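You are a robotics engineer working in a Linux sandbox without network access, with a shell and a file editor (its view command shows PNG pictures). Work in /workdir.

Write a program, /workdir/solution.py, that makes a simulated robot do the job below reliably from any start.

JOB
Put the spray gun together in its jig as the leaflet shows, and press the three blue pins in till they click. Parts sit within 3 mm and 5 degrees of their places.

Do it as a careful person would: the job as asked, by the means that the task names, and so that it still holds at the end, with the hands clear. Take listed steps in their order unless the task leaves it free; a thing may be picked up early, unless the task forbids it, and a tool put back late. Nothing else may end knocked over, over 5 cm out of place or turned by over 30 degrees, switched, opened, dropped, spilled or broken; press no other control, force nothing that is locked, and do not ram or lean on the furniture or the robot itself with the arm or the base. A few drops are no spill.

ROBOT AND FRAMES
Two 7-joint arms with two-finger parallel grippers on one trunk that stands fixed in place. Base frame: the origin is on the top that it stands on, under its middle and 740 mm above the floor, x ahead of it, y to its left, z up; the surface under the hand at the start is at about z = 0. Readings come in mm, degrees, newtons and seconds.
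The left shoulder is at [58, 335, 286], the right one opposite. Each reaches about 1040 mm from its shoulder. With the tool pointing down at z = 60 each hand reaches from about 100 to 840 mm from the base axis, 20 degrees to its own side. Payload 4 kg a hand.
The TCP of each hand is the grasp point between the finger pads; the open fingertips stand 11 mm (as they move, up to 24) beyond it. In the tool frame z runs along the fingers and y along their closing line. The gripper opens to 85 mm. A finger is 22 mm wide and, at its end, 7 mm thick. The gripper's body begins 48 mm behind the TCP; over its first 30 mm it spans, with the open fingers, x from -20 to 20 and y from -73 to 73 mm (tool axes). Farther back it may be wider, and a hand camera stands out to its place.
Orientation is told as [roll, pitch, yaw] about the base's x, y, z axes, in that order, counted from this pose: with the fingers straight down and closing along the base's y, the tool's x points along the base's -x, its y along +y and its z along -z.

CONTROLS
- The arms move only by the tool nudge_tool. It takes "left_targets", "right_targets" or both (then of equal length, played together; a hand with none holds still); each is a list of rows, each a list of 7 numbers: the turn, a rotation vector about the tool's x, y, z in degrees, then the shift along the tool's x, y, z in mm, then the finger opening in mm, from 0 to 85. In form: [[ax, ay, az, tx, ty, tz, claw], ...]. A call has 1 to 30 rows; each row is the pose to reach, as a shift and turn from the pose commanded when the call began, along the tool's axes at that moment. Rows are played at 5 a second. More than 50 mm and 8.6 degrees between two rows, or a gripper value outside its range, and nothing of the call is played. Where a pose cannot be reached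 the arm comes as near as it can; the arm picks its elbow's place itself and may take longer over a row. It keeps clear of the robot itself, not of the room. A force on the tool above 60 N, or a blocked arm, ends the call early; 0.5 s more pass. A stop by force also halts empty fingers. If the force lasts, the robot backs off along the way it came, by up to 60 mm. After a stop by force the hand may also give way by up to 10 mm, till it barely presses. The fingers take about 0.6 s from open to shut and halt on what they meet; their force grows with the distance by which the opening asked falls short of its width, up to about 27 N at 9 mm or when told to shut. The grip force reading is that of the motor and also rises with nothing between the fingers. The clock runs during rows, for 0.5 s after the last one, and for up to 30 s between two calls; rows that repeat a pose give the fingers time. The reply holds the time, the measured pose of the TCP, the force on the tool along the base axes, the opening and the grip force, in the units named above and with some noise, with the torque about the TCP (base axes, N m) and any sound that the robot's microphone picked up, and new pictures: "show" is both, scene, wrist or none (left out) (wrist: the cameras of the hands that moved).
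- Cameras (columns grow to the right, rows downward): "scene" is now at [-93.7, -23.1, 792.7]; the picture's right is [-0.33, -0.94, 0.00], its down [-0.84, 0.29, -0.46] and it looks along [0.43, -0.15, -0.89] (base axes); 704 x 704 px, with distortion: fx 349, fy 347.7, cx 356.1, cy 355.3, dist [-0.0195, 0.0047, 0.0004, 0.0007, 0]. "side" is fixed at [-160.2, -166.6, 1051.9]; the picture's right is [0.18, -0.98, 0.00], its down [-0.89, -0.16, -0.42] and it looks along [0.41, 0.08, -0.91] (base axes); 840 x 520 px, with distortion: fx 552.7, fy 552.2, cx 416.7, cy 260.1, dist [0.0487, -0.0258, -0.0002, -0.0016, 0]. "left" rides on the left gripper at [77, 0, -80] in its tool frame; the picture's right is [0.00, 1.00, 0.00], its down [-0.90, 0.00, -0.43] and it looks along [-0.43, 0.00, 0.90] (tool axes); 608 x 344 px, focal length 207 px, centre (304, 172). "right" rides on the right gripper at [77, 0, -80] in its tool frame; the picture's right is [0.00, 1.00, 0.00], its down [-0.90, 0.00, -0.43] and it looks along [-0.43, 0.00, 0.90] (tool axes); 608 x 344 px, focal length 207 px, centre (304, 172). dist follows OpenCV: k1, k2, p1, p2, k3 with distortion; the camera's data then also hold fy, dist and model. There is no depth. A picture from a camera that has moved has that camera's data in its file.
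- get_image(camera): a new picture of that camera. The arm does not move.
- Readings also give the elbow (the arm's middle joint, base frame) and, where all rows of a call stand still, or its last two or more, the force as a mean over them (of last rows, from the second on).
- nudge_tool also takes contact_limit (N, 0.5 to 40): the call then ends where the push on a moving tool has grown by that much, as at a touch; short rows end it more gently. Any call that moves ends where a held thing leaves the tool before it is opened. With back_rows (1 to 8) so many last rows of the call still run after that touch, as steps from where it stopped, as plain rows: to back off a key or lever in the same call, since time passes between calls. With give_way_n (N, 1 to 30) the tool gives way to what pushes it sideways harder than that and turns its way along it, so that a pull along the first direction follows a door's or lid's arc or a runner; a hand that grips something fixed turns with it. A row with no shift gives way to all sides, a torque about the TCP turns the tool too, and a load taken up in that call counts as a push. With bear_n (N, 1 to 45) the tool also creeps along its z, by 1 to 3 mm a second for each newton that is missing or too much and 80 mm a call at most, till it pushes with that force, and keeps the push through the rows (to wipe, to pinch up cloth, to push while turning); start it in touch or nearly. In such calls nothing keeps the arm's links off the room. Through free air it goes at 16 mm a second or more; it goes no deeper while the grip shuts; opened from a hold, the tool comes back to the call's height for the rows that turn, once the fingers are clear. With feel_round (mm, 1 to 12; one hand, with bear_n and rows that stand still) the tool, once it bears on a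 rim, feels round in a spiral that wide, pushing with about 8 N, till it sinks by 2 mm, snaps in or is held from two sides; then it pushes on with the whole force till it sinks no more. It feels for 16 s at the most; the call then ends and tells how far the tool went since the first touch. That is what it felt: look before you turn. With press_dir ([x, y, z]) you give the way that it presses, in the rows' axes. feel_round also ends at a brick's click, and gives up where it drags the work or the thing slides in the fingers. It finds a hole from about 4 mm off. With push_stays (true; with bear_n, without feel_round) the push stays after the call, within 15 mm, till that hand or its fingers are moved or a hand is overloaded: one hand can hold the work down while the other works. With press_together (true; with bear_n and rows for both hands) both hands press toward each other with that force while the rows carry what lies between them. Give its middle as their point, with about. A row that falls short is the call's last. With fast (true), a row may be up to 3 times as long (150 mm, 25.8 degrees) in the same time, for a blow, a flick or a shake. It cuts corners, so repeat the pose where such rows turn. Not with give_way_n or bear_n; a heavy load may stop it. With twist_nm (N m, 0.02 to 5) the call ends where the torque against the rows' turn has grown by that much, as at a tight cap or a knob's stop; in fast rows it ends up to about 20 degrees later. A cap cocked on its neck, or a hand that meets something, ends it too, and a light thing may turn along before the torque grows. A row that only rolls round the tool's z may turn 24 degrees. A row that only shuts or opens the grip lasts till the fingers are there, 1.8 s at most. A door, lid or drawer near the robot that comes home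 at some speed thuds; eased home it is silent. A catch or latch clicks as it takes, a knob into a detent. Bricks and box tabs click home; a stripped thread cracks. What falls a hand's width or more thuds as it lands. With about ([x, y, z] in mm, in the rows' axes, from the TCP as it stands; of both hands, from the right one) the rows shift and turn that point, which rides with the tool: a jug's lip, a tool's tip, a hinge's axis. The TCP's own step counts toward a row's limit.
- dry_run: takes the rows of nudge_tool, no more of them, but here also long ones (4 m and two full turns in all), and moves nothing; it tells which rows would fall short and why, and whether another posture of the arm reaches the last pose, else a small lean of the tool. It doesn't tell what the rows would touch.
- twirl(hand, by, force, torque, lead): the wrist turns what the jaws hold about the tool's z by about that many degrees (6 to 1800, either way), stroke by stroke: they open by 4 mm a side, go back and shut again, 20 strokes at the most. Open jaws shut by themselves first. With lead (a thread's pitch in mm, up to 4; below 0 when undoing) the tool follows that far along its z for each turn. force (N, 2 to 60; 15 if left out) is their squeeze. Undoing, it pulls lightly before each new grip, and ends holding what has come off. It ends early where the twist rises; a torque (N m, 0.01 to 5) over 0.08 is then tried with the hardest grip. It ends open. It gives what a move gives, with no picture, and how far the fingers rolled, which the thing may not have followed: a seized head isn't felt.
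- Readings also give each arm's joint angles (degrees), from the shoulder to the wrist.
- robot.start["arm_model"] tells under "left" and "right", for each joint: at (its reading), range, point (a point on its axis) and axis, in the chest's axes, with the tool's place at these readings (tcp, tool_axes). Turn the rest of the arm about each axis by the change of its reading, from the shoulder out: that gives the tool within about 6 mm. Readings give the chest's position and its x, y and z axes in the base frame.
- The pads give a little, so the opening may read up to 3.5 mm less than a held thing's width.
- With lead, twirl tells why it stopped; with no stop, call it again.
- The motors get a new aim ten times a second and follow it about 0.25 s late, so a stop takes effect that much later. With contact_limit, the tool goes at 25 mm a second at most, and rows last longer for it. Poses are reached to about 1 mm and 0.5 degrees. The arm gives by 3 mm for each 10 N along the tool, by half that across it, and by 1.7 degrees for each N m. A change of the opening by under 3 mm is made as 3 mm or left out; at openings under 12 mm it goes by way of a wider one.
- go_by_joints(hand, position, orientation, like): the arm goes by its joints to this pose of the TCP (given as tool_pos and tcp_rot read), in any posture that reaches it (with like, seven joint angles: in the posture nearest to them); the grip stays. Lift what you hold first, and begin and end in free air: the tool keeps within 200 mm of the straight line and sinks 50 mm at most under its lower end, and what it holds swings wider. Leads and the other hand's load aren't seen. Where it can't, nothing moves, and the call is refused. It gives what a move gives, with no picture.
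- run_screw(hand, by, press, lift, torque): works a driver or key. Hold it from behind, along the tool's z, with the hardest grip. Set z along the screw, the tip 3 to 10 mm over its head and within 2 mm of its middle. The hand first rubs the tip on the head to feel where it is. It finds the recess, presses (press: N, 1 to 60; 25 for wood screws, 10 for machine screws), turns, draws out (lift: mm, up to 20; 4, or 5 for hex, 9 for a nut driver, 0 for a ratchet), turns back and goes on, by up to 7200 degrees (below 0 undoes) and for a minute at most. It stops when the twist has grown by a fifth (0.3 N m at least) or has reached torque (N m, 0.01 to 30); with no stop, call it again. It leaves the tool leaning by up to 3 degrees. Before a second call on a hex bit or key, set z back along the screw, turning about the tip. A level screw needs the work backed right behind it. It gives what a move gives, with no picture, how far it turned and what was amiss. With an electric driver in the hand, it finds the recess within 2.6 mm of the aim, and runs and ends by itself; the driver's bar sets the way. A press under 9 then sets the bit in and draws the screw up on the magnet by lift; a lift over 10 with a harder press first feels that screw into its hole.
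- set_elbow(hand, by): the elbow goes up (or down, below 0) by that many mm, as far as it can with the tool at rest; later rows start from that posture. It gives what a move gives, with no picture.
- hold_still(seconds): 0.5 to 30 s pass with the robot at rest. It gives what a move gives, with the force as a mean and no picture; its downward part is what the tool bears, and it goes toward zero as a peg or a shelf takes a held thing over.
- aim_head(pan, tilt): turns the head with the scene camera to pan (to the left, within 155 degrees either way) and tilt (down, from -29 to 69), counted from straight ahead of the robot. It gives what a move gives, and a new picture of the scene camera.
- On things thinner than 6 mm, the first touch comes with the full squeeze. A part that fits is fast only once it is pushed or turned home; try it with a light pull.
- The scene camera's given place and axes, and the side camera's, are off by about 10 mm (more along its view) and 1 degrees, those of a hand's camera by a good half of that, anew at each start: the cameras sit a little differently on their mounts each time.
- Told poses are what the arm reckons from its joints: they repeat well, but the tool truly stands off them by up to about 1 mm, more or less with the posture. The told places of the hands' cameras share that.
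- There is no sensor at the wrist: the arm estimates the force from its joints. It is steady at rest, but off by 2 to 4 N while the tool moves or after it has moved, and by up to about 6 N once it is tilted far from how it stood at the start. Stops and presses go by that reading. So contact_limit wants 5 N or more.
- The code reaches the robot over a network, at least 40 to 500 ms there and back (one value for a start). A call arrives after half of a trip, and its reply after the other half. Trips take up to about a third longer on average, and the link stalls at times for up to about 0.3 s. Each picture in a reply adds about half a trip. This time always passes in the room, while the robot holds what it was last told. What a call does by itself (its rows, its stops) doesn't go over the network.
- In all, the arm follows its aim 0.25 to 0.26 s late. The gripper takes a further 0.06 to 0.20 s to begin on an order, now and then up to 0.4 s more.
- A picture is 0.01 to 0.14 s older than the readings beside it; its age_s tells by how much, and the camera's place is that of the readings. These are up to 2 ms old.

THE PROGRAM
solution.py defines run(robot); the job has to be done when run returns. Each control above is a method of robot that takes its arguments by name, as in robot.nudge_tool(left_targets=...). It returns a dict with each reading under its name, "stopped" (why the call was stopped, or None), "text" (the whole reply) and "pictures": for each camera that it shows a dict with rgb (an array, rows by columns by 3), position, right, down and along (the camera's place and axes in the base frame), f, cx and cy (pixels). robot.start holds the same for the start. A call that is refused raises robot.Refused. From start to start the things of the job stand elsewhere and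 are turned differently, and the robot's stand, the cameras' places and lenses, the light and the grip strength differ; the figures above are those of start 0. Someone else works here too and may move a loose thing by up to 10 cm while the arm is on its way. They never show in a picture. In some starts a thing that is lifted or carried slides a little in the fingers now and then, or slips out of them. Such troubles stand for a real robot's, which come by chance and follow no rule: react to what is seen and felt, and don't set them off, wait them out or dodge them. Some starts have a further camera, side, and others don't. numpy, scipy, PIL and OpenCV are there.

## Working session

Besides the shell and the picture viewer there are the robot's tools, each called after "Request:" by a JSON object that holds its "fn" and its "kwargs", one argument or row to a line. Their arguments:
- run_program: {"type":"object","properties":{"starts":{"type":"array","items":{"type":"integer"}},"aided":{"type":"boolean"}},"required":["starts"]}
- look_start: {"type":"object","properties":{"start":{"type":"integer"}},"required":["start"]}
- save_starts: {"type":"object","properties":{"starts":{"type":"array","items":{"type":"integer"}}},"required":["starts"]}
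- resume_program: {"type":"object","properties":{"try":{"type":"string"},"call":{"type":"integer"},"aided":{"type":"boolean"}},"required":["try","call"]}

Start 0 reads:
time_s: 0.0
left_tool_pos: [478.9, 257.0, 342.5]
left_tcp_rot: [0.0, 0.0, 0.0]
left_force: [0.0, 0.0, 0.0]
left_ft_torque: [0.0, 0.0, 0.0]
left_finger_gap: 85.1
left_grasp_force: 0.0
left_joint angles: [-22.6, 21.9, -48.3, 80.4, 16.2, 84.9, 154.9]
left_elbow: [198.0, 394.9, 678.1]
right_tool_pos: [422.9, -180.9, 324.7]
right_tcp_rot: [0.2, 0.0, -0.1]
right_force: [0.0, 0.0, 0.0]
right_ft_torque: [0.0, 0.0, 0.0]
right_finger_gap: 85.1
right_grasp_force: 0.0
right_joint angles: [-18.8, 19.4, -56.3, 88.9, 16.1, 80.3, 141.3]
right_elbow: [185.1, -381.1, 685.1]
chest position: [-0.1, -0.1, 285.8]
chest axes: [[1.0, 0.0, 0.0], [0.0, 1.0, 0.0], [0.0, 0.0, 1.0]]
head pan, tilt: [-19.2, 62.8]
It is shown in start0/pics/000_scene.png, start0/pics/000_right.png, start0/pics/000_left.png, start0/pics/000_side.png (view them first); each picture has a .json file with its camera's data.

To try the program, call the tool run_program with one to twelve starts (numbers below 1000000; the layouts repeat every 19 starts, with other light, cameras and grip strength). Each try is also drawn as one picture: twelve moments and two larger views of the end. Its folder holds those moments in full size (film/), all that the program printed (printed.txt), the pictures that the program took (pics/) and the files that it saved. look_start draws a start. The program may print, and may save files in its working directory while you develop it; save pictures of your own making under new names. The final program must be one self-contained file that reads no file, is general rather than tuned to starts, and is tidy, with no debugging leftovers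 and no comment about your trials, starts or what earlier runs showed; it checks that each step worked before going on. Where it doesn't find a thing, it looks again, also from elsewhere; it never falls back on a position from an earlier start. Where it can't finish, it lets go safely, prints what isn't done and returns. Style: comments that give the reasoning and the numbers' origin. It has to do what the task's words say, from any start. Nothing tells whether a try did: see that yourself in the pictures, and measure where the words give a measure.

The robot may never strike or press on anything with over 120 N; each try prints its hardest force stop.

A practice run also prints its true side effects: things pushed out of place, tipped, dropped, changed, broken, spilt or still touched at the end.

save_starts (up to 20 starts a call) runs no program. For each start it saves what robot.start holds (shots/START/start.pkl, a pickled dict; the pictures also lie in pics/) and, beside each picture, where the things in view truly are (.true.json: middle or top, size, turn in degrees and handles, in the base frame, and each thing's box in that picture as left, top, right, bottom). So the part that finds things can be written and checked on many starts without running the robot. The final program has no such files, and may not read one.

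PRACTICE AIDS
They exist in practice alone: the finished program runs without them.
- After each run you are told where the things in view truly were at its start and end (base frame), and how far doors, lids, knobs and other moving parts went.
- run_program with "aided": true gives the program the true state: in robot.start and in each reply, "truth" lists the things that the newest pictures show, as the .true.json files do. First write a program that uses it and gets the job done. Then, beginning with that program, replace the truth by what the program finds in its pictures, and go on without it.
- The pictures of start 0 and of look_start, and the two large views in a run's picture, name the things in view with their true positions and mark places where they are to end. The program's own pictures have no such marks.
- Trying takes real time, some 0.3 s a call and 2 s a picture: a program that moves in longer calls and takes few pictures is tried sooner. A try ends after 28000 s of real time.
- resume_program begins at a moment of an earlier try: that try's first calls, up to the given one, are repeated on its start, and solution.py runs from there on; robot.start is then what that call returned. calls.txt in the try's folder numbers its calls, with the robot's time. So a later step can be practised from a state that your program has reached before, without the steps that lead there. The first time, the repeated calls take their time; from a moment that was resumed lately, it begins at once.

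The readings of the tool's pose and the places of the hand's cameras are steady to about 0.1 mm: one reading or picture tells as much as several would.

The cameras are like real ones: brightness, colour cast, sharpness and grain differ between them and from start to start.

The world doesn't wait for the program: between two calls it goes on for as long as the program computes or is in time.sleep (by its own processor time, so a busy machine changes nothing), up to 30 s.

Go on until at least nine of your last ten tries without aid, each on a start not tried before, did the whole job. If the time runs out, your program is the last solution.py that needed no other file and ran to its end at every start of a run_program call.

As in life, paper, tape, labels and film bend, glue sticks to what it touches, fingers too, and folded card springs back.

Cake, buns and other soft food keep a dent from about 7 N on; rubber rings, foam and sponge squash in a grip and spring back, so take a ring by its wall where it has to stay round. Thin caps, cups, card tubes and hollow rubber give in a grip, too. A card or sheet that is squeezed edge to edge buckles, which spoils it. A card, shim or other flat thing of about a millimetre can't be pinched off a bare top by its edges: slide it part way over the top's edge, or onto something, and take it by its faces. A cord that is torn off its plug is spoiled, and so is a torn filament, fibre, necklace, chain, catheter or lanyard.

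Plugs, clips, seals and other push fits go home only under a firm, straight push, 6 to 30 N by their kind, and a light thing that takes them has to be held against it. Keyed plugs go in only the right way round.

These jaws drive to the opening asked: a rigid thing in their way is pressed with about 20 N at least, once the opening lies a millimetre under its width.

```bash
cd /workdir; ls -laR . | head -50; cat start0/pics/*.json; nproc; free -g; python3 --version
```

```text
.:
total 16
drwxr-xr-x  4 agent agent 4096 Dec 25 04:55 .
drwxr-xr-x 22 root  root  4096 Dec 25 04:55 ..
drwxr-xr-x  2 agent agent 4096 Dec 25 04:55 pics
drwxr-xr-x  3 agent agent 4096 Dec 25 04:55 start0

./pics:
total 8
drwxr-xr-x 2 agent agent 4096 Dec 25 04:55 .
drwxr-xr-x 4 agent agent 4096 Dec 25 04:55 ..

./start0:
total 12
drwxr-xr-x 3 agent agent 4096 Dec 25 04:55 .
drwxr-xr-x 4 agent agent 4096 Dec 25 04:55 ..
drwxr-xr-x 2 agent agent 4096 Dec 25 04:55 pics

./start0/pics:
total 1992
drwxr-xr-x 2 agent agent   4096 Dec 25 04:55 .
drwxr-xr-x 3 agent agent   4096 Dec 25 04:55 ..
-rw-r--r-- 1 agent agent    194 Jan  1  1970 000_left.json
-rw-r--r-- 1 agent agent 343893 Jan  1  1970 000_left.png
-rw-r--r-- 1 agent agent    193 Jan  1  1970 000_right.json
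-rw-r--r-- 1 agent agent 278119 Jan  1  1970 000_right.png
-rw-r--r-- 1 agent agent    272 Jan  1  1970 000_scene.json
-rw-r--r-- 1 agent agent 761214 Jan  1  1970 000_scene.png
-rw-r--r-- 1 agent agent    277 Jan  1  1970 000_side.json
-rw-r--r-- 1 agent agent 628689 Jan  1  1970 000_side.png
{"position": [400.5, 257.3, 422.3], "right": [-0.0003, 1.0, -0.0006], "down": [0.9027, 0.0005, 0.4304], "along": [0.4304, -0.0004, -0.9027], "f": 206.8, "cx": 304.0, "cy": 172.0, "age_s": 0.029}{"position": [347.1, -181.0, 405.0], "right": [0.0005, 1.0, 0.0024], "down": [0.9027, -0.0015, 0.4303], "along": [0.4303, 0.0019, -0.9027], "f": 206.8, "cx": 304.0, "cy": 172.0, "age_s": 0.041}{"position": [-93.7, -23.1, 792.7], "right": [-0.3295, -0.9442, 0.0], "down": [-0.84, 0.2931, -0.4566], "along": [0.4311, -0.1504, -0.8897], "f": 349.0, "cx": 356.1, "cy": 355.3, "fy": 347.7, "dist": [-0.0195, 0.0047, 0.0004, 0.0007, 0], "model": "radial", "age_s": 0.031}{"position": [-160.2, -166.6, 1051.9], "right": [0.1807, -0.9835, 0.0], "down": [-0.8941, -0.1642, -0.4167], "along": [0.4099, 0.0753, -0.909], "f": 552.7, "cx": 416.7, "cy": 260.1, "fy": 552.2, "dist": [0.0487, -0.0258, -0.0002, -0.0016, 0], "model": "radial", "age_s": 0.058}2
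               total        used        free      shared  buff/cache   available
Mem:               3           0           3           0           0           3
Swap:              0           0           0
Python 3.13.15
```

View /workdir/start0/pics/000_scene.png

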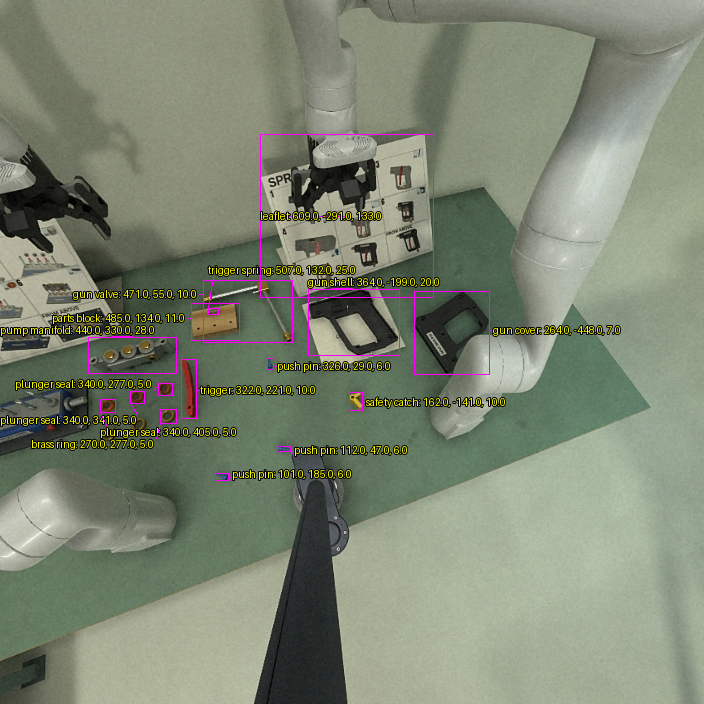

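View /workdir/start0/pics/000_right.png

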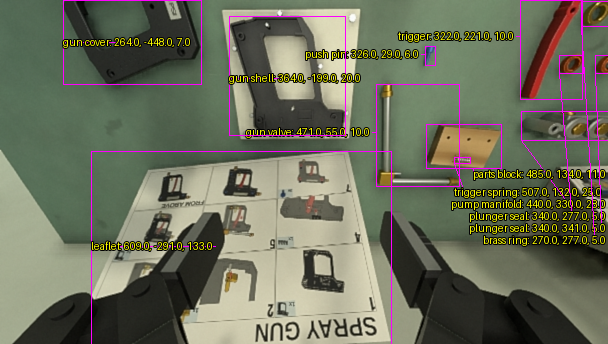

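View /workdir/start0/pics/000_left.png

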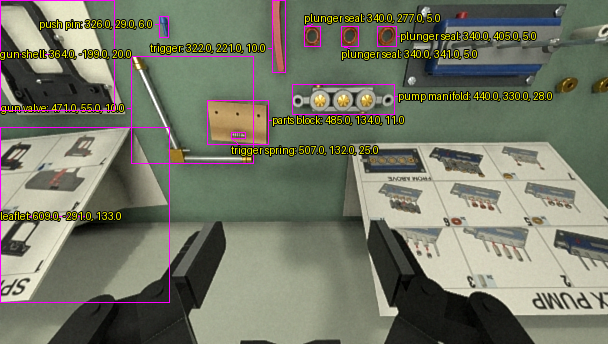

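View /workdir/start0/pics/000_side.png

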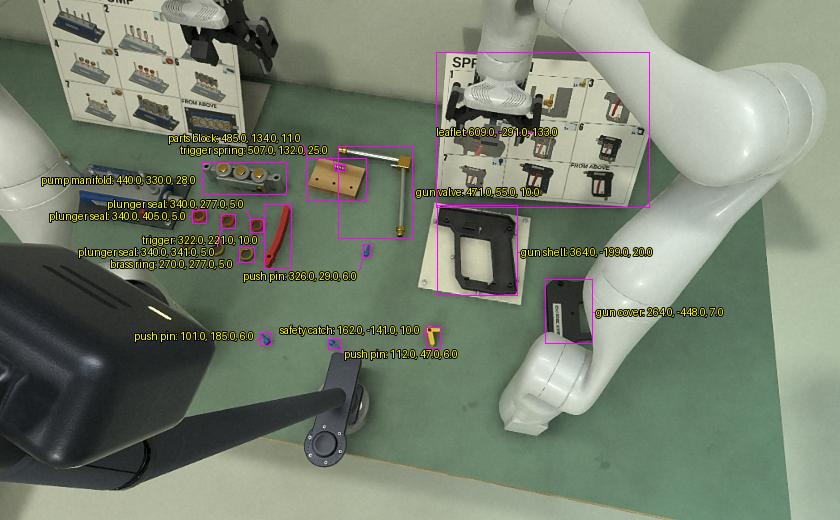

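Request:
{"fn": "save_starts", "kwargs": {
  "starts": [0,1,2,3,4,5,6,7,8,9,10,11,12,13,14,15,16,17,18]
}}

```text
shots/0: start.pkl, pics/000_scene.true.json, pics/000_right.true.json, pics/000_left.true.json, pics/000_side.true.json
shots/1: start.pkl, pics/000_scene.true.json, pics/000_right.true.json, pics/000_left.true.json, pics/000_side.true.json
shots/2: start.pkl, pics/000_scene.true.json, pics/000_right.true.json, pics/000_left.true.json, pics/000_side.true.json
shots/3: start.pkl, pics/000_scene.true.json, pics/000_right.true.json, pics/000_left.true.json, pics/000_side.true.json
shots/4: start.pkl, pics/000_scene.true.json, pics/000_right.true.json, pics/000_left.true.json, pics/000_side.true.json
shots/5: start.pkl, pics/000_scene.true.json, pics/000_right.true.json, pics/000_left.true.json, pics/000_side.true.json
shots/6: start.pkl, pics/000_scene.true.json, pics/000_right.true.json, pics/000_left.true.json, pics/000_side.true.json
shots/7: start.pkl, pics/000_scene.true.json, pics/000_right.true.json, pics/000_left.true.json, pics/000_side.true.json
shots/8: start.pkl, pics/000_scene.true.json, pics/000_right.true.json, pics/000_left.true.json, pics/000_side.true.json
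shots/9: start.pkl, pics/000_scene.true.json, pics/000_right.true.json, pics/000_left.true.json, pics/000_side.true.json
shots/10: start.pkl, pics/000_scene.true.json, pics/000_right.true.json, pics/000_left.true.json, pics/000_side.true.json
shots/11: start.pkl, pics/000_scene.true.json, pics/000_right.true.json, pics/000_left.true.json, pics/000_side.true.json
shots/12: start.pkl, pics/000_scene.true.json, pics/000_right.true.json, pics/000_left.true.json, pics/000_side.true.json
shots/13: start.pkl, pics/000_scene.true.json, pics/000_right.true.json, pics/000_left.true.json, pics/000_side.true.json
shots/14: start.pkl, pics/000_scene.true.json, pics/000_right.true.json, pics/000_left.true.json, pics/000_side.true.json
shots/15: start.pkl, pics/000_scene.true.json, pics/000_right.true.json, pics/000_left.true.json, pics/000_side.true.json
shots/16: start.pkl, pics/000_scene.true.json, pics/000_right.true.json, pics/000_left.true.json, pics/000_side.true.json
shots/17: start.pkl, pics/000_scene.true.json, pics/000_right.true.json, pics/000_left.true.json, pics/000_side.true.json
shots/18: start.pkl, pics/000_scene.true.json, pics/000_right.true.json, pics/000_left.true.json, pics/000_side.true.json
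```

```bash
cd /workdir; ls shots/0 shots/0/pics; cat shots/0/pics/000_scene.true.json; echo; python3 -c "
import pickle
d=pickle.load(open('shots/0/start.pkl','rb'))
for k,v in d.items():
    if k=='pictures':
        for c,p in v.items(): print(c,{a:(b if a!='rgb' else b.shape) for a,b in p.items()})
    else: print(k,repr(v))
"; pip list 2>/dev/null
```

```text
shots/0:
pics
start.pkl

shots/0/pics:
000_left.json
000_left.png
000_left.true.json
000_right.json
000_right.png
000_right.true.json
000_scene.json
000_scene.png
000_scene.true.json
000_side.json
000_side.png
000_side.true.json
{"time_s": 0.0, "things": [{"name": "safety catch", "centre": [162.0, -141.0, 10.0], "size": [28.0, 37.0, 19.0], "yaw": 101.0, "tilt": 1, "foot_top_z": [0.0, 19.0], "box": [349, 392, 362, 410]}, {"name": "trigger", "centre": [322.0, 221.0, 10.0], "size": [19.0, 146.0, 19.0], "yaw": 88.0, "tilt": 0, "foot_top_z": [0.0, 19.0], "box": [181, 359, 196, 418]}, {"name": "gun valve", "centre": [471.0, 55.0, 10.0], "size": [194.0, 202.0, 19.0], "yaw": -91.0, "tilt": 0, "foot_top_z": [0.0, 19.0], "box": [203, 280, 292, 342]}, {"name": "gun cover", "centre": [264.0, -448.0, 7.0], "size": [187.0, 182.0, 14.0], "yaw": 7.0, "tilt": 0, "foot_top_z": [0.0, 14.0], "box": [414, 291, 489, 374]}, {"name": "trigger spring", "centre": [507.0, 132.0, 25.0], "size": [25.0, 11.0, 11.0], "yaw": -95.0, "tilt": 0, "foot_top_z": [20.0, 31.0], "box": [208, 308, 218, 314]}, {"name": "push pin", "centre": [326.0, 29.0, 6.0], "size": [12.0, 12.0, 27.0], "yaw": -3.0, "tilt": 90, "foot_top_z": [0.0, 12.0], "box": [267, 358, 273, 369]}, {"name": "push pin", "centre": [101.0, 185.0, 6.0], "size": [12.0, 12.0, 27.0], "yaw": 50.0, "tilt": 90, "foot_top_z": [0.0, 12.0], "box": [215, 473, 228, 480]}, {"name": "push pin", "centre":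 [112.0, 47.0, 6.0], "size": [12.0, 12.0, 27.0], "yaw": -118.0, "tilt": 90, "foot_top_z": [0.0, 12.0], "box": [277, 446, 290, 451]}, {"name": "gun shell", "centre": [364.0, -199.0, 20.0], "size": [187.0, 182.0, 28.0], "yaw": -90.0, "tilt": 0, "foot_top_z": [6.0, 34.0], "box": [308, 289, 399, 355]}, {"name": "leaflet", "centre": [609.0, -291.0, 133.0], "size": [420.0, 193.0, 265.0], "yaw": -85.0, "tilt": 0, "foot_top_z": [0.0, 265.0], "box": [260, 134, 433, 297]}, {"name": "pump manifold", "centre": [440.0, 330.0, 28.0], "size": [176.0, 50.0, 56.0], "yaw": -90.0, "tilt": 0, "foot_top_z": [0.0, 56.0], "box": [88, 337, 176, 373]}, {"name": "parts block", "centre": [485.0, 134.0, 11.0], "size": [110.0, 76.0, 22.0], "yaw": -95.0, "tilt": 0, "foot_top_z": [0.0, 23.0], "box": [191, 303, 239, 340]}, {"name": "plunger seal", "centre": [340.0, 277.0, 5.0], "size": [28.0, 28.0, 9.0], "yaw": -90.0, "tilt": 0, "foot_top_z": [0.0, 9.0], "box": [158, 383, 172, 395]}, {"name": "plunger seal", "centre": [340.0, 341.0, 5.0], "size": [28.0, 28.0, 9.0], "yaw": -90.0, "tilt": 0, "foot_top_z": [0.0, 9.0], "box": [130, 391, 144, 403]}, {"name": "plunger seal", "centre": [340.0, 405.0, 5.0], "size": [28.0, 28.0, 9.0], "yaw": -90.0, "tilt": 0, "foot_top_z": [0.0, 9.0], "box": [100, 399, 115, 412]}, {"name": "brass ring", "centre": [270.0, 277.0, 5.0], "size": [30.0, 30.0, 10.0], "yaw": -90.0, "tilt": 0, "foot_top_z": [0.0, 10.0], "box": [160, 409, 176, 423]}]}
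stopped None
text 'time_s: 0.0\nleft_tool_pos: [478.9, 257.0, 342.5]\nleft_tcp_rot: [0.0, 0.0, 0.0]\nleft_force: [0.0, 0.0, 0.0]\nleft_ft_torque: [0.0, 0.0, 0.0]\nleft_finger_gap: 85.1\nleft_grasp_force: 0.0\nleft_joint angles: [-22.6, 21.9, -48.3, 80.4, 16.2, 84.9, 154.9]\nleft_elbow: [198.0, 394.9, 678.1]\nright_tool_pos: [422.9, -180.9, 324.7]\nright_tcp_rot: [0.2, 0.0, -0.1]\nright_force: [0.0, 0.0, 0.0]\nright_ft_torque: [0.0, 0.0, 0.0]\nright_finger_gap: 85.1\nright_grasp_force: 0.0\nright_joint angles: [-18.8, 19.4, -56.3, 88.9, 16.1, 80.3, 141.3]\nright_elbow: [185.1, -381.1, 685.1]\nchest position: [-0.1, -0.1, 285.8]\nchest axes: [[1.0, 0.0, 0.0], [0.0, 1.0, 0.0], [0.0, 0.0, 1.0]]\nhead pan, tilt: [-19.2, 62.8]'
time_s 0.0
left_tool_pos [478.9, 257.0, 342.5]
left_tcp_rot [0.0, 0.0, 0.0]
left_force [0.0, 0.0, 0.0]
left_ft_torque [0.0, 0.0, 0.0]
left_finger_gap 85.1
left_grasp_force 0.0
left_joint angles [-22.6, 21.9, -48.3, 80.4, 16.2, 84.9, 154.9]
left_elbow [198.0, 394.9, 678.1]
right_tool_pos [422.9, -180.9, 324.7]
right_tcp_rot [0.2, 0.0, -0.1]
right_force [0.0, 0.0, 0.0]
right_ft_torque [0.0, 0.0, 0.0]
right_finger_gap 85.1
right_grasp_force 0.0
right_joint angles [-18.8, 19.4, -56.3, 88.9, 16.1, 80.3, 141.3]
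right_elbow [185.1, -381.1, 685.1]
chest position [-0.1, -0.1, 285.8]
chest axes [[1.0, 0.0, 0.0], [0.0, 1.0, 0.0], [0.0, 0.0, 1.0]]
head pan, tilt [-19.2, 62.8]
scene {'position': array([-93.7, -23.1, 792.7]), 'right': array([-0.3295, -0.9442,  0.    ]), 'down': array([-0.84  ,  0.2931, -0.4566]), 'along': array([ 0.4311, -0.1504, -0.8897]), 'f': 349.0, 'cx': 356.1, 'cy': 355.3, 'fy': 347.7, 'dist': array([-0.0195,  0.0047,  0.0004,  0.0007,  0.    ]), 'model': 'radial', 'age_s': 0.031, 'rgb': (704, 704, 3)}
right {'position': array([ 347.1, -181. ,  405. ]), 'right': array([5.0e-04, 1.0e+00, 2.4e-03]), 'down': array([ 0.9027, -0.0015,  0.4303]), 'along': array([ 0.4303,  0.0019, -0.9027]), 'f': 206.8, 'cx': 304.0, 'cy': 172.0, 'age_s': 0.041, 'rgb': (344, 608, 3)}
left {'position': array([400.5, 257.3, 422.3]), 'right': array([-3.e-04,  1.e+00, -6.e-04]), 'down': array([9.027e-01, 5.000e-04, 4.304e-01]), 'along': array([ 4.304e-01, -4.000e-04, -9.027e-01]), 'f': 206.8, 'cx': 304.0, 'cy': 172.0, 'age_s': 0.029, 'rgb': (344, 608, 3)}
side {'position': array([-160.2, -166.6, 1051.9]), 'right': array([ 0.1807, -0.9835,  0.    ]), 'down': array([-0.8941, -0.1642, -0.4167]), 'along': array([ 0.4099,  0.0753, -0.909 ]), 'f': 552.7, 'cx': 416.7, 'cy': 260.1, 'fy': 552.2, 'dist': array([ 0.0487, -0.0258, -0.0002, -0.0016,  0.    ]), 'model': 'radial', 'age_s': 0.058, 'rgb': (520, 840, 3)}
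arm_model {'left': {'at': [-22.58, 21.87, -48.28, 80.37, 16.23, 84.88, 154.95], 'range': [[-175.0, 175.0], [-126.0, 126.0], [-175.0, 175.0], [2.0, 145.0], [-175.0, 175.0], [-117.0, 117.0], [-175.0, 175.0]], 'point': [[60.0, 330.0, -128.3], [57.9, 335.0, 0.0], [127.9, 370.9, 195.3], [197.8, 395.4, 392.3], [383.4, 301.9, 375.5], [478.9, 257.1, 366.0], [478.9, 257.0, 198.6]], 'axis': [[0.0, 0.0, -1.0], [-0.384, 0.9233, 0.0], [0.344, 0.1431, 0.928], [0.384, 0.8805, -0.2781], [0.9023, -0.4217, -0.0891], [0.4234, 0.9059, 0.0003], [0.0003, 0.0002, -1.0]], 'slides': [False, False, False, False, False, False, False], 'tcp': [478.9, 257.0, 56.5], 'tool_axes': [[-1.0, 0.0, -0.0003], [0.0, 1.0, 0.0002], [0.0003, 0.0002, -1.0]]}, 'right': {'at': [-18.79, 19.35, -56.27, 88.88, 16.11, 80.34, 141.27], 'range': [[-175.0, 175.0], [-126.0, 126.0], [-175.0, 175.0], [2.0, 145.0], [-175.0, 175.0], [-117.0, 117.0], [-175.0, 175.0]], 'point': [[60.0, -330.0, -128.3], [58.3, -335.1, 0.0], [122.2, -363.6, 198.5], [184.6, -381.1, 398.8], [341.5, -247.6, 366.0], [422.9, -182.2, 348.5], [422.9, -181.5, 181.1]], 'axis': [[0.0, 0.0, 1.0], [0.322, 0.9467, 0.0], [-0.3138, 0.1067, -0.9435], [-0.5641, 0.7784, 0.2756], [-0.7698, -0.6165, 0.1655], [-0.6248, 0.7808, 0.002], [-0.0006, -0.0031, 1.0]], 'slides': [False, False, False, False, False, False, False], 'tcp': [423.0, -181.1, 39.0], 'tool_axes': [[-1.0, 0.0011, -0.0006], [0.0011, 1.0, 0.0031], [0.0006, 0.0031, -1.0]]}}
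```

```bash
cd /workdir; python3 -c "
import json,glob,pickle
for s in range(19):
    d=pickle.load(open(f'shots/{s}/start.pkl','rb'))
    print('== start',s,list(d['pictures']),d['left_tool_pos'],d['right_tool_pos'],d['chest position'],d['head pan, tilt'])
    seen={}
    for f in glob.glob(f'shots/{s}/pics/*.true.json'):
        for t in json.load(open(f))['things']:
            seen[(t['name'],tuple(t['centre']))]=t
    for k in sorted(seen):
        t=seen[k]
        if any(w in t['name'] for w in ['gun','trigger','pin','catch','block','leaflet']): print('  ',t['name'],t['centre'],t['size'],t['yaw'],t['tilt'],t['foot_top_z'])
    print('   others:',sorted(set(k[0] for k in seen if not any(w in k[0] for w in ['gun','trigger','pin','catch','block','leaflet']))))
"
```

```text
== start 0 ['scene', 'right', 'left', 'side'] [478.9, 257.0, 342.5] [422.9, -180.9, 324.7] [-0.1, -0.1, 285.8] [-19.2, 62.8]
   gun cover [264.0, -448.0, 7.0] [187.0, 182.0, 14.0] 7.0 0 [0.0, 14.0]
   gun shell [364.0, -199.0, 20.0] [187.0, 182.0, 28.0] -90.0 0 [6.0, 34.0]
   gun valve [471.0, 55.0, 10.0] [194.0, 202.0, 19.0] -91.0 0 [0.0, 19.0]
   leaflet [609.0, -291.0, 133.0] [420.0, 193.0, 265.0] -85.0 0 [0.0, 265.0]
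   parts block [485.0, 134.0, 11.0] [110.0, 76.0, 22.0] -95.0 0 [0.0, 23.0]
   push pin [101.0, 185.0, 6.0] [12.0, 12.0, 27.0] 50.0 90 [0.0, 12.0]
   push pin [112.0, 47.0, 6.0] [12.0, 12.0, 27.0] -118.0 90 [0.0, 12.0]
   push pin [326.0, 29.0, 6.0] [12.0, 12.0, 27.0] -3.0 90 [0.0, 12.0]
   safety catch [162.0, -141.0, 10.0] [28.0, 37.0, 19.0] 101.0 1 [0.0, 19.0]
   trigger [322.0, 221.0, 10.0] [19.0, 146.0, 19.0] 88.0 0 [0.0, 19.0]
   trigger spring [507.0, 132.0, 25.0] [25.0, 11.0, 11.0] -95.0 0 [20.0, 31.0]
   others: ['brass ring', 'plunger seal', 'pump manifold']
== start 1 ['scene', 'right', 'left', 'side'] [430.9, 161.8, 311.9] [486.5, -242.7, 278.9] [0.1, -0.0, 285.7] [-24.7, 56.6]
   gun cover [242.0, -554.0, 7.0] [187.0, 182.0, 14.0] 96.0 0 [0.0, 14.0]
   gun shell [364.0, -199.0, 20.0] [187.0, 182.0, 28.0] -90.0 0 [6.0, 34.0]
   gun valve [377.0, 45.0, 10.0] [194.0, 202.0, 19.0] -90.0 0 [0.0, 19.0]
   leaflet [603.0, -239.0, 133.0] [420.0, 193.0, 265.0] -87.0 0 [0.0, 265.0]
   parts block [385.0, 122.0, 11.0] [110.0, 76.0, 22.0] -92.0 0 [0.0, 23.0]
   push pin [173.0, 174.0, 6.0] [12.0, 12.0, 27.0] -48.0 90 [0.0, 12.0]
   push pin [233.0, -106.0, 6.0] [12.0, 12.0, 27.0] 68.0 90 [0.0, 12.0]
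   push pin [430.0, 193.0, 6.0] [12.0, 12.0, 27.0] -41.0 90 [0.0, 12.0]
   safety catch [218.0, 65.0, 10.0] [28.0, 37.0, 19.0] -68.0 1 [0.0, 19.0]
   trigger [349.0, 30.0, 10.0] [19.0, 146.0, 19.0] -89.0 0 [0.0, 19.0]
   trigger spring [407.0, 121.0, 25.0] [25.0, 11.0, 11.0] -92.0 0 [20.0, 31.0]
   others: ['brass ring', 'plunger seal', 'pump manifold']
== start 2 ['scene', 'right', 'left', 'side'] [401.9, 224.8, 301.9] [445.0, -114.2, 314.0] [0.0, 0.2, 285.6] [-17.9, 68.8]
   gun cover [315.0, -458.0, 7.0] [187.0, 182.0, 14.0] 113.0 0 [0.0, 14.0]
   gun shell [364.0, -149.0, 20.0] [187.0, 182.0, 28.0] -90.0 0 [6.0, 34.0]
   gun valve [377.0, 95.0, 10.0] [194.0, 202.0, 19.0] -90.0 0 [0.0, 19.0]
   leaflet [629.0, -150.0, 133.0] [420.0, 193.0, 265.0] -90.0 0 [0.0, 265.0]
   parts block [352.0, 134.0, 11.0] [110.0, 76.0, 22.0] -109.0 0 [0.0, 23.0]
   push pin [93.0, 79.0, 6.0] [12.0, 12.0, 27.0] 55.0 90 [0.0, 12.0]
   push pin [168.0, -136.0, 6.0] [12.0, 12.0, 27.0] 172.0 90 [0.0, 12.0]
   push pin [191.0, 238.0, 6.0] [12.0, 12.0, 27.0] 106.0 90 [0.0, 12.0]
   safety catch [184.0, 5.0, 10.0] [28.0, 37.0, 19.0] -108.0 1 [0.0, 19.0]
   trigger [502.0, -62.0, 10.0] [19.0, 146.0, 19.0] 2.0 0 [0.0, 19.0]
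   trigger spring [373.0, 127.0, 25.0] [25.0, 11.0, 11.0] -109.0 0 [20.0, 31.0]
   others: ['brass ring', 'plunger seal', 'pump manifold']
== start 3 ['scene', 'right', 'left', 'side'] [474.0, 264.1, 255.9] [494.1, -227.0, 289.8] [0.0, -0.0, 285.8] [-27.0, 57.5]
   gun cover [205.0, -502.0, 7.0] [187.0, 182.0, 14.0] 14.0 0 [0.0, 14.0]
   gun shell [364.0, -199.0, 20.0] [187.0, 182.0, 28.0] -90.0 0 [6.0, 34.0]
   gun valve [374.0, 78.0, 10.0] [194.0, 202.0, 19.0] -92.0 0 [0.0, 19.0]
   leaflet [610.0, -220.0, 133.0] [420.0, 193.0, 265.0] -94.0 0 [0.0, 265.0]
   parts block [338.0, 114.0, 11.0] [110.0, 76.0, 22.0] -108.0 0 [0.0, 23.0]
   push pin [166.0, 78.0, 6.0] [12.0, 12.0, 27.0] 174.0 90 [0.0, 12.0]
   push pin [325.0, 216.0, 6.0] [12.0, 12.0, 27.0] 153.0 90 [0.0, 12.0]
   push pin [380.0, -59.0, 6.0] [12.0, 12.0, 27.0] -135.0 90 [0.0, 12.0]
   safety catch [226.0, -46.0, 10.0] [28.0, 37.0, 19.0] -39.0 1 [0.0, 19.0]
   trigger [192.0, -191.0, 10.0] [19.0, 146.0, 19.0] 160.0 0 [0.0, 19.0]
   trigger spring [359.0, 107.0, 25.0] [25.0, 11.0, 11.0] -108.0 0 [20.0, 31.0]
   others: ['brass ring', 'plunger seal', 'pump manifold']
== start 4 ['scene', 'right', 'left', 'side'] [453.7, 433.2, 274.2] [451.3, -89.3, 301.4] [-0.1, -0.0, 285.7] [-19.0, 68.8]
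   gun cover [295.0, -458.0, 7.0] [187.0, 182.0, 14.0] 172.0 0 [0.0, 14.0]
   gun shell [364.0, -149.0, 20.0] [187.0, 182.0, 28.0] -90.0 0 [6.0, 34.0]
   gun valve [377.0, 95.0, 10.0] [194.0, 202.0, 19.0] -90.0 0 [0.0, 19.0]
   leaflet [602.0, -133.0, 133.0] [420.0, 193.0, 265.0] -90.0 0 [0.0, 265.0]
   leaflet [629.0, 620.0, 133.0] [420.0, 193.0, 265.0] -90.0 0 [0.0, 265.0]
   push pin [101.0, 118.0, 6.0] [12.0, 12.0, 27.0] 128.0 90 [0.0, 12.0]
   push pin [163.0, -131.0, 6.0] [12.0, 12.0, 27.0] 63.0 90 [0.0, 12.0]
   push pin [377.0, 274.0, 6.0] [12.0, 12.0, 27.0] -67.0 90 [0.0, 12.0]
   safety catch [122.0, 219.0, 10.0] [28.0, 37.0, 19.0] 76.0 1 [0.0, 19.0]
   trigger [340.0, 42.0, 10.0] [19.0, 146.0, 19.0] -77.0 0 [0.0, 19.0]
   trigger spring [414.0, 173.0, 25.0] [25.0, 11.0, 11.0] -87.0 0 [20.0, 31.0]
   others: ['brass ring', 'plunger seal', 'pump manifold']
== start 5 ['scene', 'right', 'left', 'side'] [490.6, 233.6, 255.3] [435.9, -146.3, 349.0] [0.1, -0.1, 285.8] [-19.2, 68.8]
   gun cover [286.0, -426.0, 7.0] [187.0, 182.0, 14.0] -117.0 0 [0.0, 14.0]
   gun shell [314.0, -149.0, 20.0] [187.0, 182.0, 28.0] -90.0 0 [6.0, 34.0]
   gun valve [327.0, 95.0, 10.0] [194.0, 202.0, 19.0] -90.0 0 [0.0, 19.0]
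   leaflet [551.0, -78.0, 133.0] [420.0, 193.0, 265.0] -92.0 0 [0.0, 265.0]
   parts block [315.0, 102.0, 11.0] [110.0, 76.0, 22.0] -64.0 0 [0.0, 23.0]
   push pin [182.0, -33.0, 6.0] [12.0, 12.0, 27.0] 121.0 90 [0.0, 12.0]
   push pin [230.0, 250.0, 6.0] [12.0, 12.0, 27.0] 161.0 90 [0.0, 12.0]
   push pin [463.0, 245.0, 6.0] [12.0, 12.0, 27.0] -93.0 90 [0.0, 12.0]
   safety catch [355.0, 234.0, 10.0] [28.0, 37.0, 19.0] -20.0 1 [0.0, 19.0]
   trigger [109.0, -8.0, 10.0] [19.0, 146.0, 19.0] -30.0 0 [0.0, 19.0]
   trigger spring [335.0, 111.0, 25.0] [25.0, 11.0, 11.0] -64.0 0 [20.0, 31.0]
   others: ['brass ring', 'plunger seal', 'pump manifold']
== start 6 ['scene', 'right', 'left', 'side'] [465.1, 283.3, 244.9] [436.4, -146.1, 296.0] [0.1, 0.2, 285.9] [-12.9, 68.8]
   gun cover [307.0, -383.0, 7.0] [187.0, 182.0, 14.0] 136.0 0 [0.0, 14.0]
   gun shell [364.0, -99.0, 20.0] [187.0, 182.0, 28.0] -90.0 0 [6.0, 34.0]
   gun valve [400.0, 165.0, 10.0] [194.0, 202.0, 19.0] -89.0 0 [0.0, 19.0]
   leaflet [621.0, -91.0, 133.0] [420.0, 193.0, 265.0] -92.0 0 [0.0, 265.0]
   parts block [307.0, 222.0, 11.0] [110.0, 76.0, 22.0] -90.0 0 [0.0, 23.0]
   push pin [145.0, 79.0, 6.0] [12.0, 12.0, 27.0] -104.0 90 [0.0, 12.0]
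   push pin [177.0, 294.0, 6.0] [12.0, 12.0, 27.0] 2.0 90 [0.0, 12.0]
   push pin [493.0, 3.0, 6.0] [12.0, 12.0, 27.0] -97.0 90 [0.0, 12.0]
   safety catch [218.0, 24.0, 10.0] [28.0, 37.0, 19.0] 117.0 1 [0.0, 19.0]
   trigger [355.0, 134.0, 10.0] [19.0, 146.0, 19.0] -91.0 0 [0.0, 19.0]
   trigger spring [329.0, 222.0, 25.0] [25.0, 11.0, 11.0] -90.0 0 [20.0, 31.0]
   others: ['brass ring', 'plunger seal', 'pump manifold']
== start 7 ['scene', 'right', 'left', 'side'] [492.3, 228.0, 242.1] [445.7, -113.4, 293.1] [0.2, -0.1, 286.0] [-23.8, 65.3]
   gun cover [352.0, -504.0, 7.0] [187.0, 182.0, 14.0] -30.0 0 [0.0, 14.0]
   gun shell [364.0, -199.0, 20.0] [187.0, 182.0, 28.0] -90.0 0 [6.0, 34.0]
   gun valve [377.0, 45.0, 10.0] [194.0, 202.0, 19.0] -90.0 0 [0.0, 19.0]
   leaflet [596.0, -184.0, 133.0] [420.0, 193.0, 265.0] -89.0 0 [0.0, 265.0]
   parts block [365.0, 125.0, 11.0] [110.0, 76.0, 22.0] -90.0 0 [0.0, 23.0]
   push pin [232.0, 23.0, 6.0] [12.0, 12.0, 27.0] 155.0 90 [0.0, 12.0]
   push pin [512.0, 209.0, 6.0] [12.0, 12.0, 27.0] 88.0 90 [0.0, 12.0]
   push pin [530.0, 57.0, 6.0] [12.0, 12.0, 27.0] -89.0 90 [0.0, 12.0]
   safety catch [209.0, 172.0, 10.0] [28.0, 37.0, 19.0] 1.0 1 [0.0, 19.0]
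   trigger [235.0, -25.0, 10.0] [19.0, 146.0, 19.0] -89.0 0 [0.0, 19.0]
   trigger spring [387.0, 125.0, 25.0] [25.0, 11.0, 11.0] -90.0 0 [20.0, 31.0]
   others: ['brass ring', 'plunger seal', 'pump manifold']
== start 8 ['scene', 'right', 'left', 'side'] [467.2, 278.3, 325.4] [429.2, -165.1, 269.5] [-0.0, 0.0, 285.8] [-12.8, 58.9]
   gun cover [320.0, -436.0, 7.0] [187.0, 182.0, 14.0] 40.0 0 [0.0, 14.0]
   gun shell [364.0, -99.0, 20.0] [187.0, 182.0, 28.0] -90.0 0 [6.0, 34.0]
   gun valve [392.0, 163.0, 10.0] [194.0, 202.0, 19.0] -98.0 0 [0.0, 19.0]
   leaflet [629.0, -100.0, 133.0] [420.0, 193.0, 265.0] -90.0 0 [0.0, 265.0]
   parts block [382.0, 174.0, 11.0] [110.0, 76.0, 22.0] -65.0 0 [0.0, 23.0]
   push pin [156.0, -71.0, 6.0] [12.0, 12.0, 27.0] -34.0 90 [0.0, 12.0]
   push pin [191.0, 86.0, 6.0] [12.0, 12.0, 27.0] -107.0 90 [0.0, 12.0]
   push pin [252.0, 330.0, 6.0] [12.0, 12.0, 27.0] -66.0 90 [0.0, 12.0]
   safety catch [105.0, -1.0, 10.0] [28.0, 37.0, 19.0] -144.0 1 [0.0, 19.0]
   trigger [263.0, 24.0, 10.0] [19.0, 146.0, 19.0] 89.0 0 [0.0, 19.0]
   trigger spring [402.0, 184.0, 25.0] [25.0, 11.0, 11.0] -65.0 0 [20.0, 31.0]
   others: ['brass ring', 'plunger seal', 'pump manifold']
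== start 9 ['scene', 'right', 'left', 'side'] [441.1, 131.2, 331.8] [508.8, -293.8, 297.8] [0.1, 0.1, 285.7] [-29.2, 68.8]
   gun cover [228.0, -461.0, 7.0] [187.0, 182.0, 14.0] 86.0 0 [0.0, 14.0]
   gun shell [364.0, -249.0, 20.0] [187.0, 182.0, 28.0] -90.0 0 [6.0, 34.0]
   gun valve [377.0, -5.0, 10.0] [194.0, 202.0, 19.0] -90.0 0 [0.0, 19.0]
   leaflet [605.0, -296.0, 133.0] [420.0, 193.0, 265.0] -87.0 0 [0.0, 265.0]
   parts block [348.0, 90.0, 11.0] [110.0, 76.0, 22.0] -81.0 0 [0.0, 23.0]
   push pin [140.0, 121.0, 6.0] [12.0, 12.0, 27.0] 151.0 90 [0.0, 12.0]
   push pin [173.0, -51.0, 6.0] [12.0, 12.0, 27.0] 41.0 90 [0.0, 12.0]
   push pin [211.0, -177.0, 6.0] [12.0, 12.0, 27.0] 175.0 90 [0.0, 12.0]
   safety catch [146.0, -152.0, 10.0] [28.0, 37.0, 19.0] 37.0 1 [0.0, 19.0]
   trigger [296.0, -15.0, 10.0] [19.0, 146.0, 19.0] -97.0 0 [0.0, 19.0]
   trigger spring [370.0, 94.0, 25.0] [25.0, 11.0, 11.0] -81.0 0 [20.0, 31.0]
   others: ['brass ring', 'plunger seal', 'pump manifold']
== start 10 ['scene', 'right', 'left', 'side'] [507.1, 369.6, 279.8] [368.0, -77.9, 340.0] [0.1, 0.1, 285.6] [-22.7, 66.3]
   gun cover [326.0, -462.0, 7.0] [187.0, 182.0, 14.0] -158.0 0 [0.0, 14.0]
   gun shell [364.0, -199.0, 20.0] [187.0, 182.0, 28.0] -90.0 0 [6.0, 34.0]
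   gun valve [373.0, 37.0, 10.0] [194.0, 202.0, 19.0] -92.0 0 [0.0, 19.0]
   leaflet [629.0, 570.0, 133.0] [420.0, 193.0, 265.0] -90.0 0 [0.0, 265.0]
   push pin [93.0, 57.0, 6.0] [12.0, 12.0, 27.0] 153.0 90 [0.0, 12.0]
   push pin [214.0, 219.0, 6.0] [12.0, 12.0, 27.0] 30.0 90 [0.0, 12.0]
   push pin [499.0, -112.0, 6.0] [12.0, 12.0, 27.0] -65.0 90 [0.0, 12.0]
   safety catch [392.0, 200.0, 10.0] [28.0, 37.0, 19.0] -9.0 1 [0.0, 19.0]
   trigger [159.0, -68.0, 10.0] [19.0, 146.0, 19.0] -46.0 0 [0.0, 19.0]
   trigger spring [410.0, 73.0, 25.0] [25.0, 11.0, 11.0] -109.0 0 [20.0, 31.0]
   others: ['brass ring', 'plunger seal', 'pump manifold']
== start 11 ['scene', 'right', 'left', 'side'] [476.0, 550.0, 270.6] [373.9, 41.0, 333.2] [0.0, -0.1, 285.9] [-22.5, 68.1]
   gun cover [362.0, -406.0, 7.0] [187.0, 182.0, 14.0] 16.0 0 [0.0, 14.0]
   gun shell [364.0, -99.0, 20.0] [187.0, 182.0, 28.0] -90.0 0 [6.0, 34.0]
   gun valve [382.0, 137.0, 10.0] [194.0, 202.0, 19.0] -88.0 0 [0.0, 19.0]
   leaflet [629.0, 670.0, 133.0] [420.0, 193.0, 265.0] -90.0 0 [0.0, 265.0]
   push pin [103.0, -11.0, 6.0] [12.0, 12.0, 27.0] 32.0 90 [0.0, 12.0]
   push pin [211.0, 81.0, 6.0] [12.0, 12.0, 27.0] -19.0 90 [0.0, 12.0]
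   push pin [238.0, 254.0, 6.0] [12.0, 12.0, 27.0] 95.0 90 [0.0, 12.0]
   safety catch [169.0, 239.0, 10.0] [28.0, 37.0, 19.0] 97.0 1 [0.0, 19.0]
   trigger [369.0, 120.0, 10.0] [19.0, 146.0, 19.0] -109.0 0 [0.0, 19.0]
   trigger spring [422.0, 232.0, 25.0] [25.0, 11.0, 11.0] -90.0 0 [20.0, 31.0]
   others: ['brass ring', 'plunger seal', 'pump manifold']
== start 12 ['scene', 'right', 'left', 'side'] [437.2, 144.4, 308.1] [493.7, -226.7, 252.4] [0.0, -0.0, 285.8] [8.8, 58.4]
   gun cover [209.0, 59.0, 7.0] [187.0, 182.0, 14.0] -157.0 0 [0.0, 14.0]
   gun shell [501.0, -64.0, 20.0] [187.0, 182.0, 28.0] -180.0 0 [6.0, 34.0]
   gun valve [745.0, -77.0, 10.0] [194.0, 202.0, 19.0] 180.0 0 [0.0, 19.0]
   leaflet [464.0, -318.0, 133.0] [420.0, 193.0, 265.0] -177.0 0 [0.0, 265.0]
   parts block [801.0, -36.0, 11.0] [110.0, 76.0, 22.0] 167.0 0 [0.0, 23.0]
   push pin [617.0, -83.0, 7.0] [12.0, 12.0, 27.0] -30.0 96 [-2.0, 16.0]
   push pin [712.0, 146.0, 6.0] [12.0, 12.0, 27.0] 131.0 90 [0.0, 12.0]
   push pin [715.0, -264.0, 6.0] [12.0, 12.0, 27.0] -115.0 90 [0.0, 12.0]
   safety catch [622.0, 123.0, 10.0] [28.0, 37.0, 19.0] -6.0 1 [0.0, 19.0]
   trigger [791.0, 228.0, 10.0] [19.0, 146.0, 19.0] 121.0 0 [0.0, 19.0]
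   trigger spring [796.0, -57.0, 25.0] [25.0, 11.0, 11.0] 167.0 0 [20.0, 31.0]
   others: []
== start 13 ['scene', 'right', 'left', 'side'] [462.5, 285.2, 275.9] [445.2, -115.4, 292.7] [-0.1, 0.1, 285.8] [-25.1, 68.0]
   gun cover [244.0, -521.0, 7.0] [187.0, 182.0, 14.0] 177.0 0 [0.0, 14.0]
   gun shell [264.0, -199.0, 20.0] [187.0, 182.0, 28.0] -90.0 0 [6.0, 34.0]
   gun valve [278.0, 64.0, 10.0] [194.0, 202.0, 19.0] -90.0 0 [0.0, 19.0]
   leaflet [503.0, -209.0, 133.0] [420.0, 193.0, 265.0] -91.0 0 [0.0, 265.0]
   leaflet [529.0, 570.0, 133.0] [420.0, 193.0, 265.0] -90.0 0 [0.0, 265.0]
   parts block [306.0, 124.0, 11.0] [110.0, 76.0, 22.0] -85.0 0 [0.0, 23.0]
   push pin [75.0, 75.0, 6.0] [12.0, 12.0, 27.0] -35.0 90 [0.0, 12.0]
   push pin [146.0, 92.0, 6.0] [12.0, 12.0, 27.0] -65.0 90 [0.0, 12.0]
   push pin [147.0, 202.0, 6.0] [12.0, 12.0, 27.0] 81.0 90 [0.0, 12.0]
   safety catch [44.0, -84.0, 10.0] [28.0, 37.0, 19.0] -141.0 1 [0.0, 19.0]
   trigger [196.0, 31.0, 10.0] [19.0, 146.0, 19.0] -88.0 0 [0.0, 19.0]
   trigger spring [328.0, 126.0, 25.0] [25.0, 11.0, 11.0] -85.0 0 [20.0, 31.0]
   others: ['plunger seal', 'pump manifold']
== start 14 ['scene', 'right', 'left', 'side'] [458.7, 290.5, 260.5] [437.2, -143.7, 301.1] [0.1, 0.2, 285.9] [-26.2, 63.2]
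   gun cover [275.0, -560.0, 7.0] [187.0, 182.0, 14.0] 9.0 0 [0.0, 14.0]
   gun shell [314.0, -199.0, 20.0] [187.0, 182.0, 28.0] -90.0 0 [6.0, 34.0]
   gun valve [327.0, 45.0, 10.0] [194.0, 202.0, 19.0] -90.0 0 [0.0, 19.0]
   leaflet [563.0, -228.0, 133.0] [420.0, 193.0, 265.0] -86.0 0 [0.0, 265.0]
   leaflet [579.0, 570.0, 133.0] [420.0, 193.0, 265.0] -90.0 0 [0.0, 265.0]
   parts block [315.0, 131.0, 11.0] [110.0, 76.0, 22.0] -91.0 0 [0.0, 23.0]
   push pin [72.0, 143.0, 6.0] [12.0, 12.0, 27.0] -137.0 90 [0.0, 12.0]
   push pin [81.0, 93.0, 6.0] [12.0, 12.0, 27.0] -180.0 90 [0.0, 12.0]
   push pin [561.0, 30.0, 6.0] [12.0, 12.0, 27.0] -162.0 90 [0.0, 12.0]
   safety catch [396.0, 206.0, 10.0] [28.0, 37.0, 19.0] -64.0 1 [0.0, 19.0]
   trigger [166.0, -6.0, 10.0] [19.0, 146.0, 19.0] -68.0 0 [0.0, 19.0]
   trigger spring [337.0, 131.0, 25.0] [25.0, 11.0, 11.0] -91.0 0 [20.0, 31.0]
   others: ['plunger seal', 'pump manifold']
== start 15 ['scene', 'right', 'left', 'side'] [429.3, 163.7, 273.7] [476.0, -262.8, 296.4] [0.1, -0.1, 285.6] [-28.1, 63.4]
   gun cover [166.0, -515.0, 7.0] [187.0, 182.0, 14.0] -20.0 0 [0.0, 14.0]
   gun shell [314.0, -249.0, 20.0] [187.0, 182.0, 28.0] -90.0 0 [6.0, 34.0]
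   gun valve [328.0, 14.0, 10.0] [194.0, 202.0, 19.0] -89.0 0 [0.0, 19.0]
   leaflet [569.0, -229.0, 133.0] [420.0, 193.0, 265.0] -88.0 0 [0.0, 265.0]
   parts block [354.0, 69.0, 11.0] [110.0, 76.0, 22.0] -86.0 0 [0.0, 23.0]
   push pin [113.0, -105.0, 6.0] [12.0, 12.0, 27.0] -86.0 90 [0.0, 12.0]
   push pin [167.0, 4.0, 6.0] [12.0, 12.0, 27.0] 149.0 90 [0.0, 12.0]
   push pin [473.0, 145.0, 6.0] [12.0, 12.0, 27.0] 177.0 90 [0.0, 12.0]
   safety catch [182.0, 148.0, 10.0] [28.0, 37.0, 19.0] -64.0 1 [0.0, 19.0]
   trigger [262.0, -39.0, 10.0] [19.0, 146.0, 19.0] -87.0 0 [0.0, 19.0]
   trigger spring [376.0, 70.0, 25.0] [25.0, 11.0, 11.0] -86.0 0 [20.0, 31.0]
   others: ['brass ring', 'plunger seal', 'pump manifold']
== start 16 ['scene', 'right', 'left', 'side'] [449.2, 97.6, 267.8] [425.7, -337.9, 281.6] [0.1, -0.1, 286.0] [-17.6, 60.5]
   gun cover [353.0, -492.0, 7.0] [187.0, 182.0, 14.0] -92.0 0 [0.0, 14.0]
   gun shell [364.0, -249.0, 20.0] [187.0, 182.0, 28.0] -90.0 0 [6.0, 34.0]
   gun valve [363.0, -5.0, 10.0] [194.0, 202.0, 19.0] -86.0 0 [0.0, 19.0]
   leaflet [626.0, -234.0, 133.0] [420.0, 193.0, 265.0] -89.0 0 [0.0, 265.0]
   parts block [330.0, 72.0, 11.0] [110.0, 76.0, 22.0] -87.0 0 [0.0, 23.0]
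   push pin [160.0, -90.0, 6.0] [12.0, 12.0, 27.0] -17.0 90 [0.0, 12.0]
   push pin [370.0, 183.0, 6.0] [12.0, 12.0, 27.0] 35.0 90 [0.0, 12.0]
   push pin [494.0, -136.0, 6.0] [12.0, 12.0, 27.0] -160.0 90 [0.0, 12.0]
   safety catch [198.0, -173.0, 10.0] [28.0, 37.0, 19.0] -65.0 1 [0.0, 19.0]
   trigger [324.0, -59.0, 10.0] [19.0, 146.0, 19.0] -85.0 0 [0.0, 19.0]
   trigger spring [352.0, 73.0, 25.0] [25.0, 11.0, 11.0] -87.0 0 [20.0, 31.0]
   others: ['brass ring', 'plunger seal', 'pump manifold']
== start 17 ['scene', 'right', 'left', 'side'] [417.1, 194.2, 287.5] [440.1, -132.2, 335.4] [0.1, 0.0, 285.6] [-20.1, 62.9]
   gun cover [279.0, -533.0, 7.0] [187.0, 182.0, 14.0] 17.0 0 [0.0, 14.0]
   gun shell [364.0, -199.0, 20.0] [187.0, 182.0, 28.0] -90.0 0 [6.0, 34.0]
   gun valve [377.0, 45.0, 10.0] [194.0, 202.0, 19.0] -90.0 0 [0.0, 19.0]
   leaflet [600.0, -215.0, 133.0] [420.0, 193.0, 265.0] -88.0 0 [0.0, 265.0]
   parts block [342.0, 50.0, 11.0] [110.0, 76.0, 22.0] -87.0 0 [0.0, 23.0]
   push pin [444.0, 191.0, 6.0] [12.0, 12.0, 27.0] -145.0 90 [0.0, 12.0]
   push pin [496.0, 229.0, 6.0] [12.0, 12.0, 27.0] 101.0 90 [0.0, 12.0]
   push pin [538.0, 42.0, 6.0] [12.0, 12.0, 27.0] 50.0 90 [0.0, 12.0]
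   safety catch [171.0, 49.0, 10.0] [28.0, 37.0, 19.0] -69.0 1 [0.0, 19.0]
   trigger [203.0, -133.0, 10.0] [19.0, 146.0, 19.0] -153.0 0 [0.0, 19.0]
   trigger spring [364.0, 51.0, 25.0] [25.0, 11.0, 11.0] -87.0 0 [20.0, 31.0]
   others: ['brass ring', 'plunger seal', 'pump manifold']
== start 18 ['scene', 'right', 'left', 'side'] [455.2, 66.0, 280.3] [429.9, -333.1, 301.6] [0.1, -0.1, 285.7] [-29.3, 58.8]
   gun cover [393.0, -581.0, 7.0] [187.0, 182.0, 14.0] -145.0 0 [0.0, 14.0]
   gun shell [264.0, -249.0, 20.0] [187.0, 182.0, 28.0] -90.0 0 [6.0, 34.0]
   gun valve [277.0, -5.0, 10.0] [194.0, 202.0, 19.0] -90.0 0 [0.0, 19.0]
   leaflet [507.0, -200.0, 133.0] [420.0, 193.0, 265.0] -88.0 0 [0.0, 265.0]
   parts block [275.0, 71.0, 11.0] [110.0, 76.0, 22.0] -87.0 0 [0.0, 23.0]
   push pin [31.0, -190.0, 6.0] [12.0, 12.0, 27.0] 125.0 90 [0.0, 12.0]
   push pin [106.0, 30.0, 6.0] [12.0, 12.0, 27.0] -37.0 90 [0.0, 12.0]
   push pin [120.0, -245.0, 6.0] [12.0, 12.0, 27.0] -86.0 90 [0.0, 12.0]
   safety catch [244.0, 172.0, 10.0] [28.0, 37.0, 19.0] 172.0 1 [0.0, 19.0]
   trigger [131.0, -26.0, 10.0] [19.0, 146.0, 19.0] -98.0 0 [0.0, 19.0]
   trigger spring [297.0, 72.0, 25.0] [25.0, 11.0, 11.0] -87.0 0 [20.0, 31.0]
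   others: ['brass ring', 'plunger seal', 'pump manifold']
```

```bash
cd /workdir; mkdir -p tmp; python3 -c "
import pickle,cv2,numpy as np
ims=[]
for s in range(19):
    d=pickle.load(open(f'shots/{s}/start.pkl','rb'))
    im=d['pictures']['scene']['rgb'][60:600,:, ::-1].copy()
    cv2.putText(im,str(s),(10,30),0,1,(0,0,255),2)
    ims.append(im)
ims.append(ims[0]*0)
for k in range(0,20,6):
    g=ims[k:k+6]
    while len(g)<6: g.append(ims[0]*0)
    cv2.imwrite(f'tmp/m{k//6}.jpg',np.vstack([np.hstack(g[:3]),np.hstack(g[3:])]))
"; python3 -c "import cv2,scipy,numpy;print(cv2.__version__,scipy.__version__,numpy.__version__)"; python3 -c "import matplotlib" ; python3 -c "import skimage"; python3 -c "import torch"; python3 -c "import sklearn"; which gcc g++
```

```text
4.12.0 1.16.1 2.3.5Traceback (most recent call last):
  File "<string>", line 1, in <module>
    import matplotlib
ModuleNotFoundError: No module named 'matplotlib'
Traceback (most recent call last):
  File "<string>", line 1, in <module>
    import skimage
ModuleNotFoundError: No module named 'skimage'
Traceback (most recent call last):
  File "<string>", line 1, in <module>
    import torch
ModuleNotFoundError: No module named 'torch'
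Traceback (most recent call last):
  File "<string>", line 1, in <module>
    import sklearn
ModuleNotFoundError: No module named 'sklearn'
which: no gcc in (/usr/local/sbin:/usr/local/bin:/usr/sbin:/usr/bin:/sbin:/bin)
which: no g++ in (/usr/local/sbin:/usr/local/bin:/usr/sbin:/usr/bin:/sbin:/bin)
```

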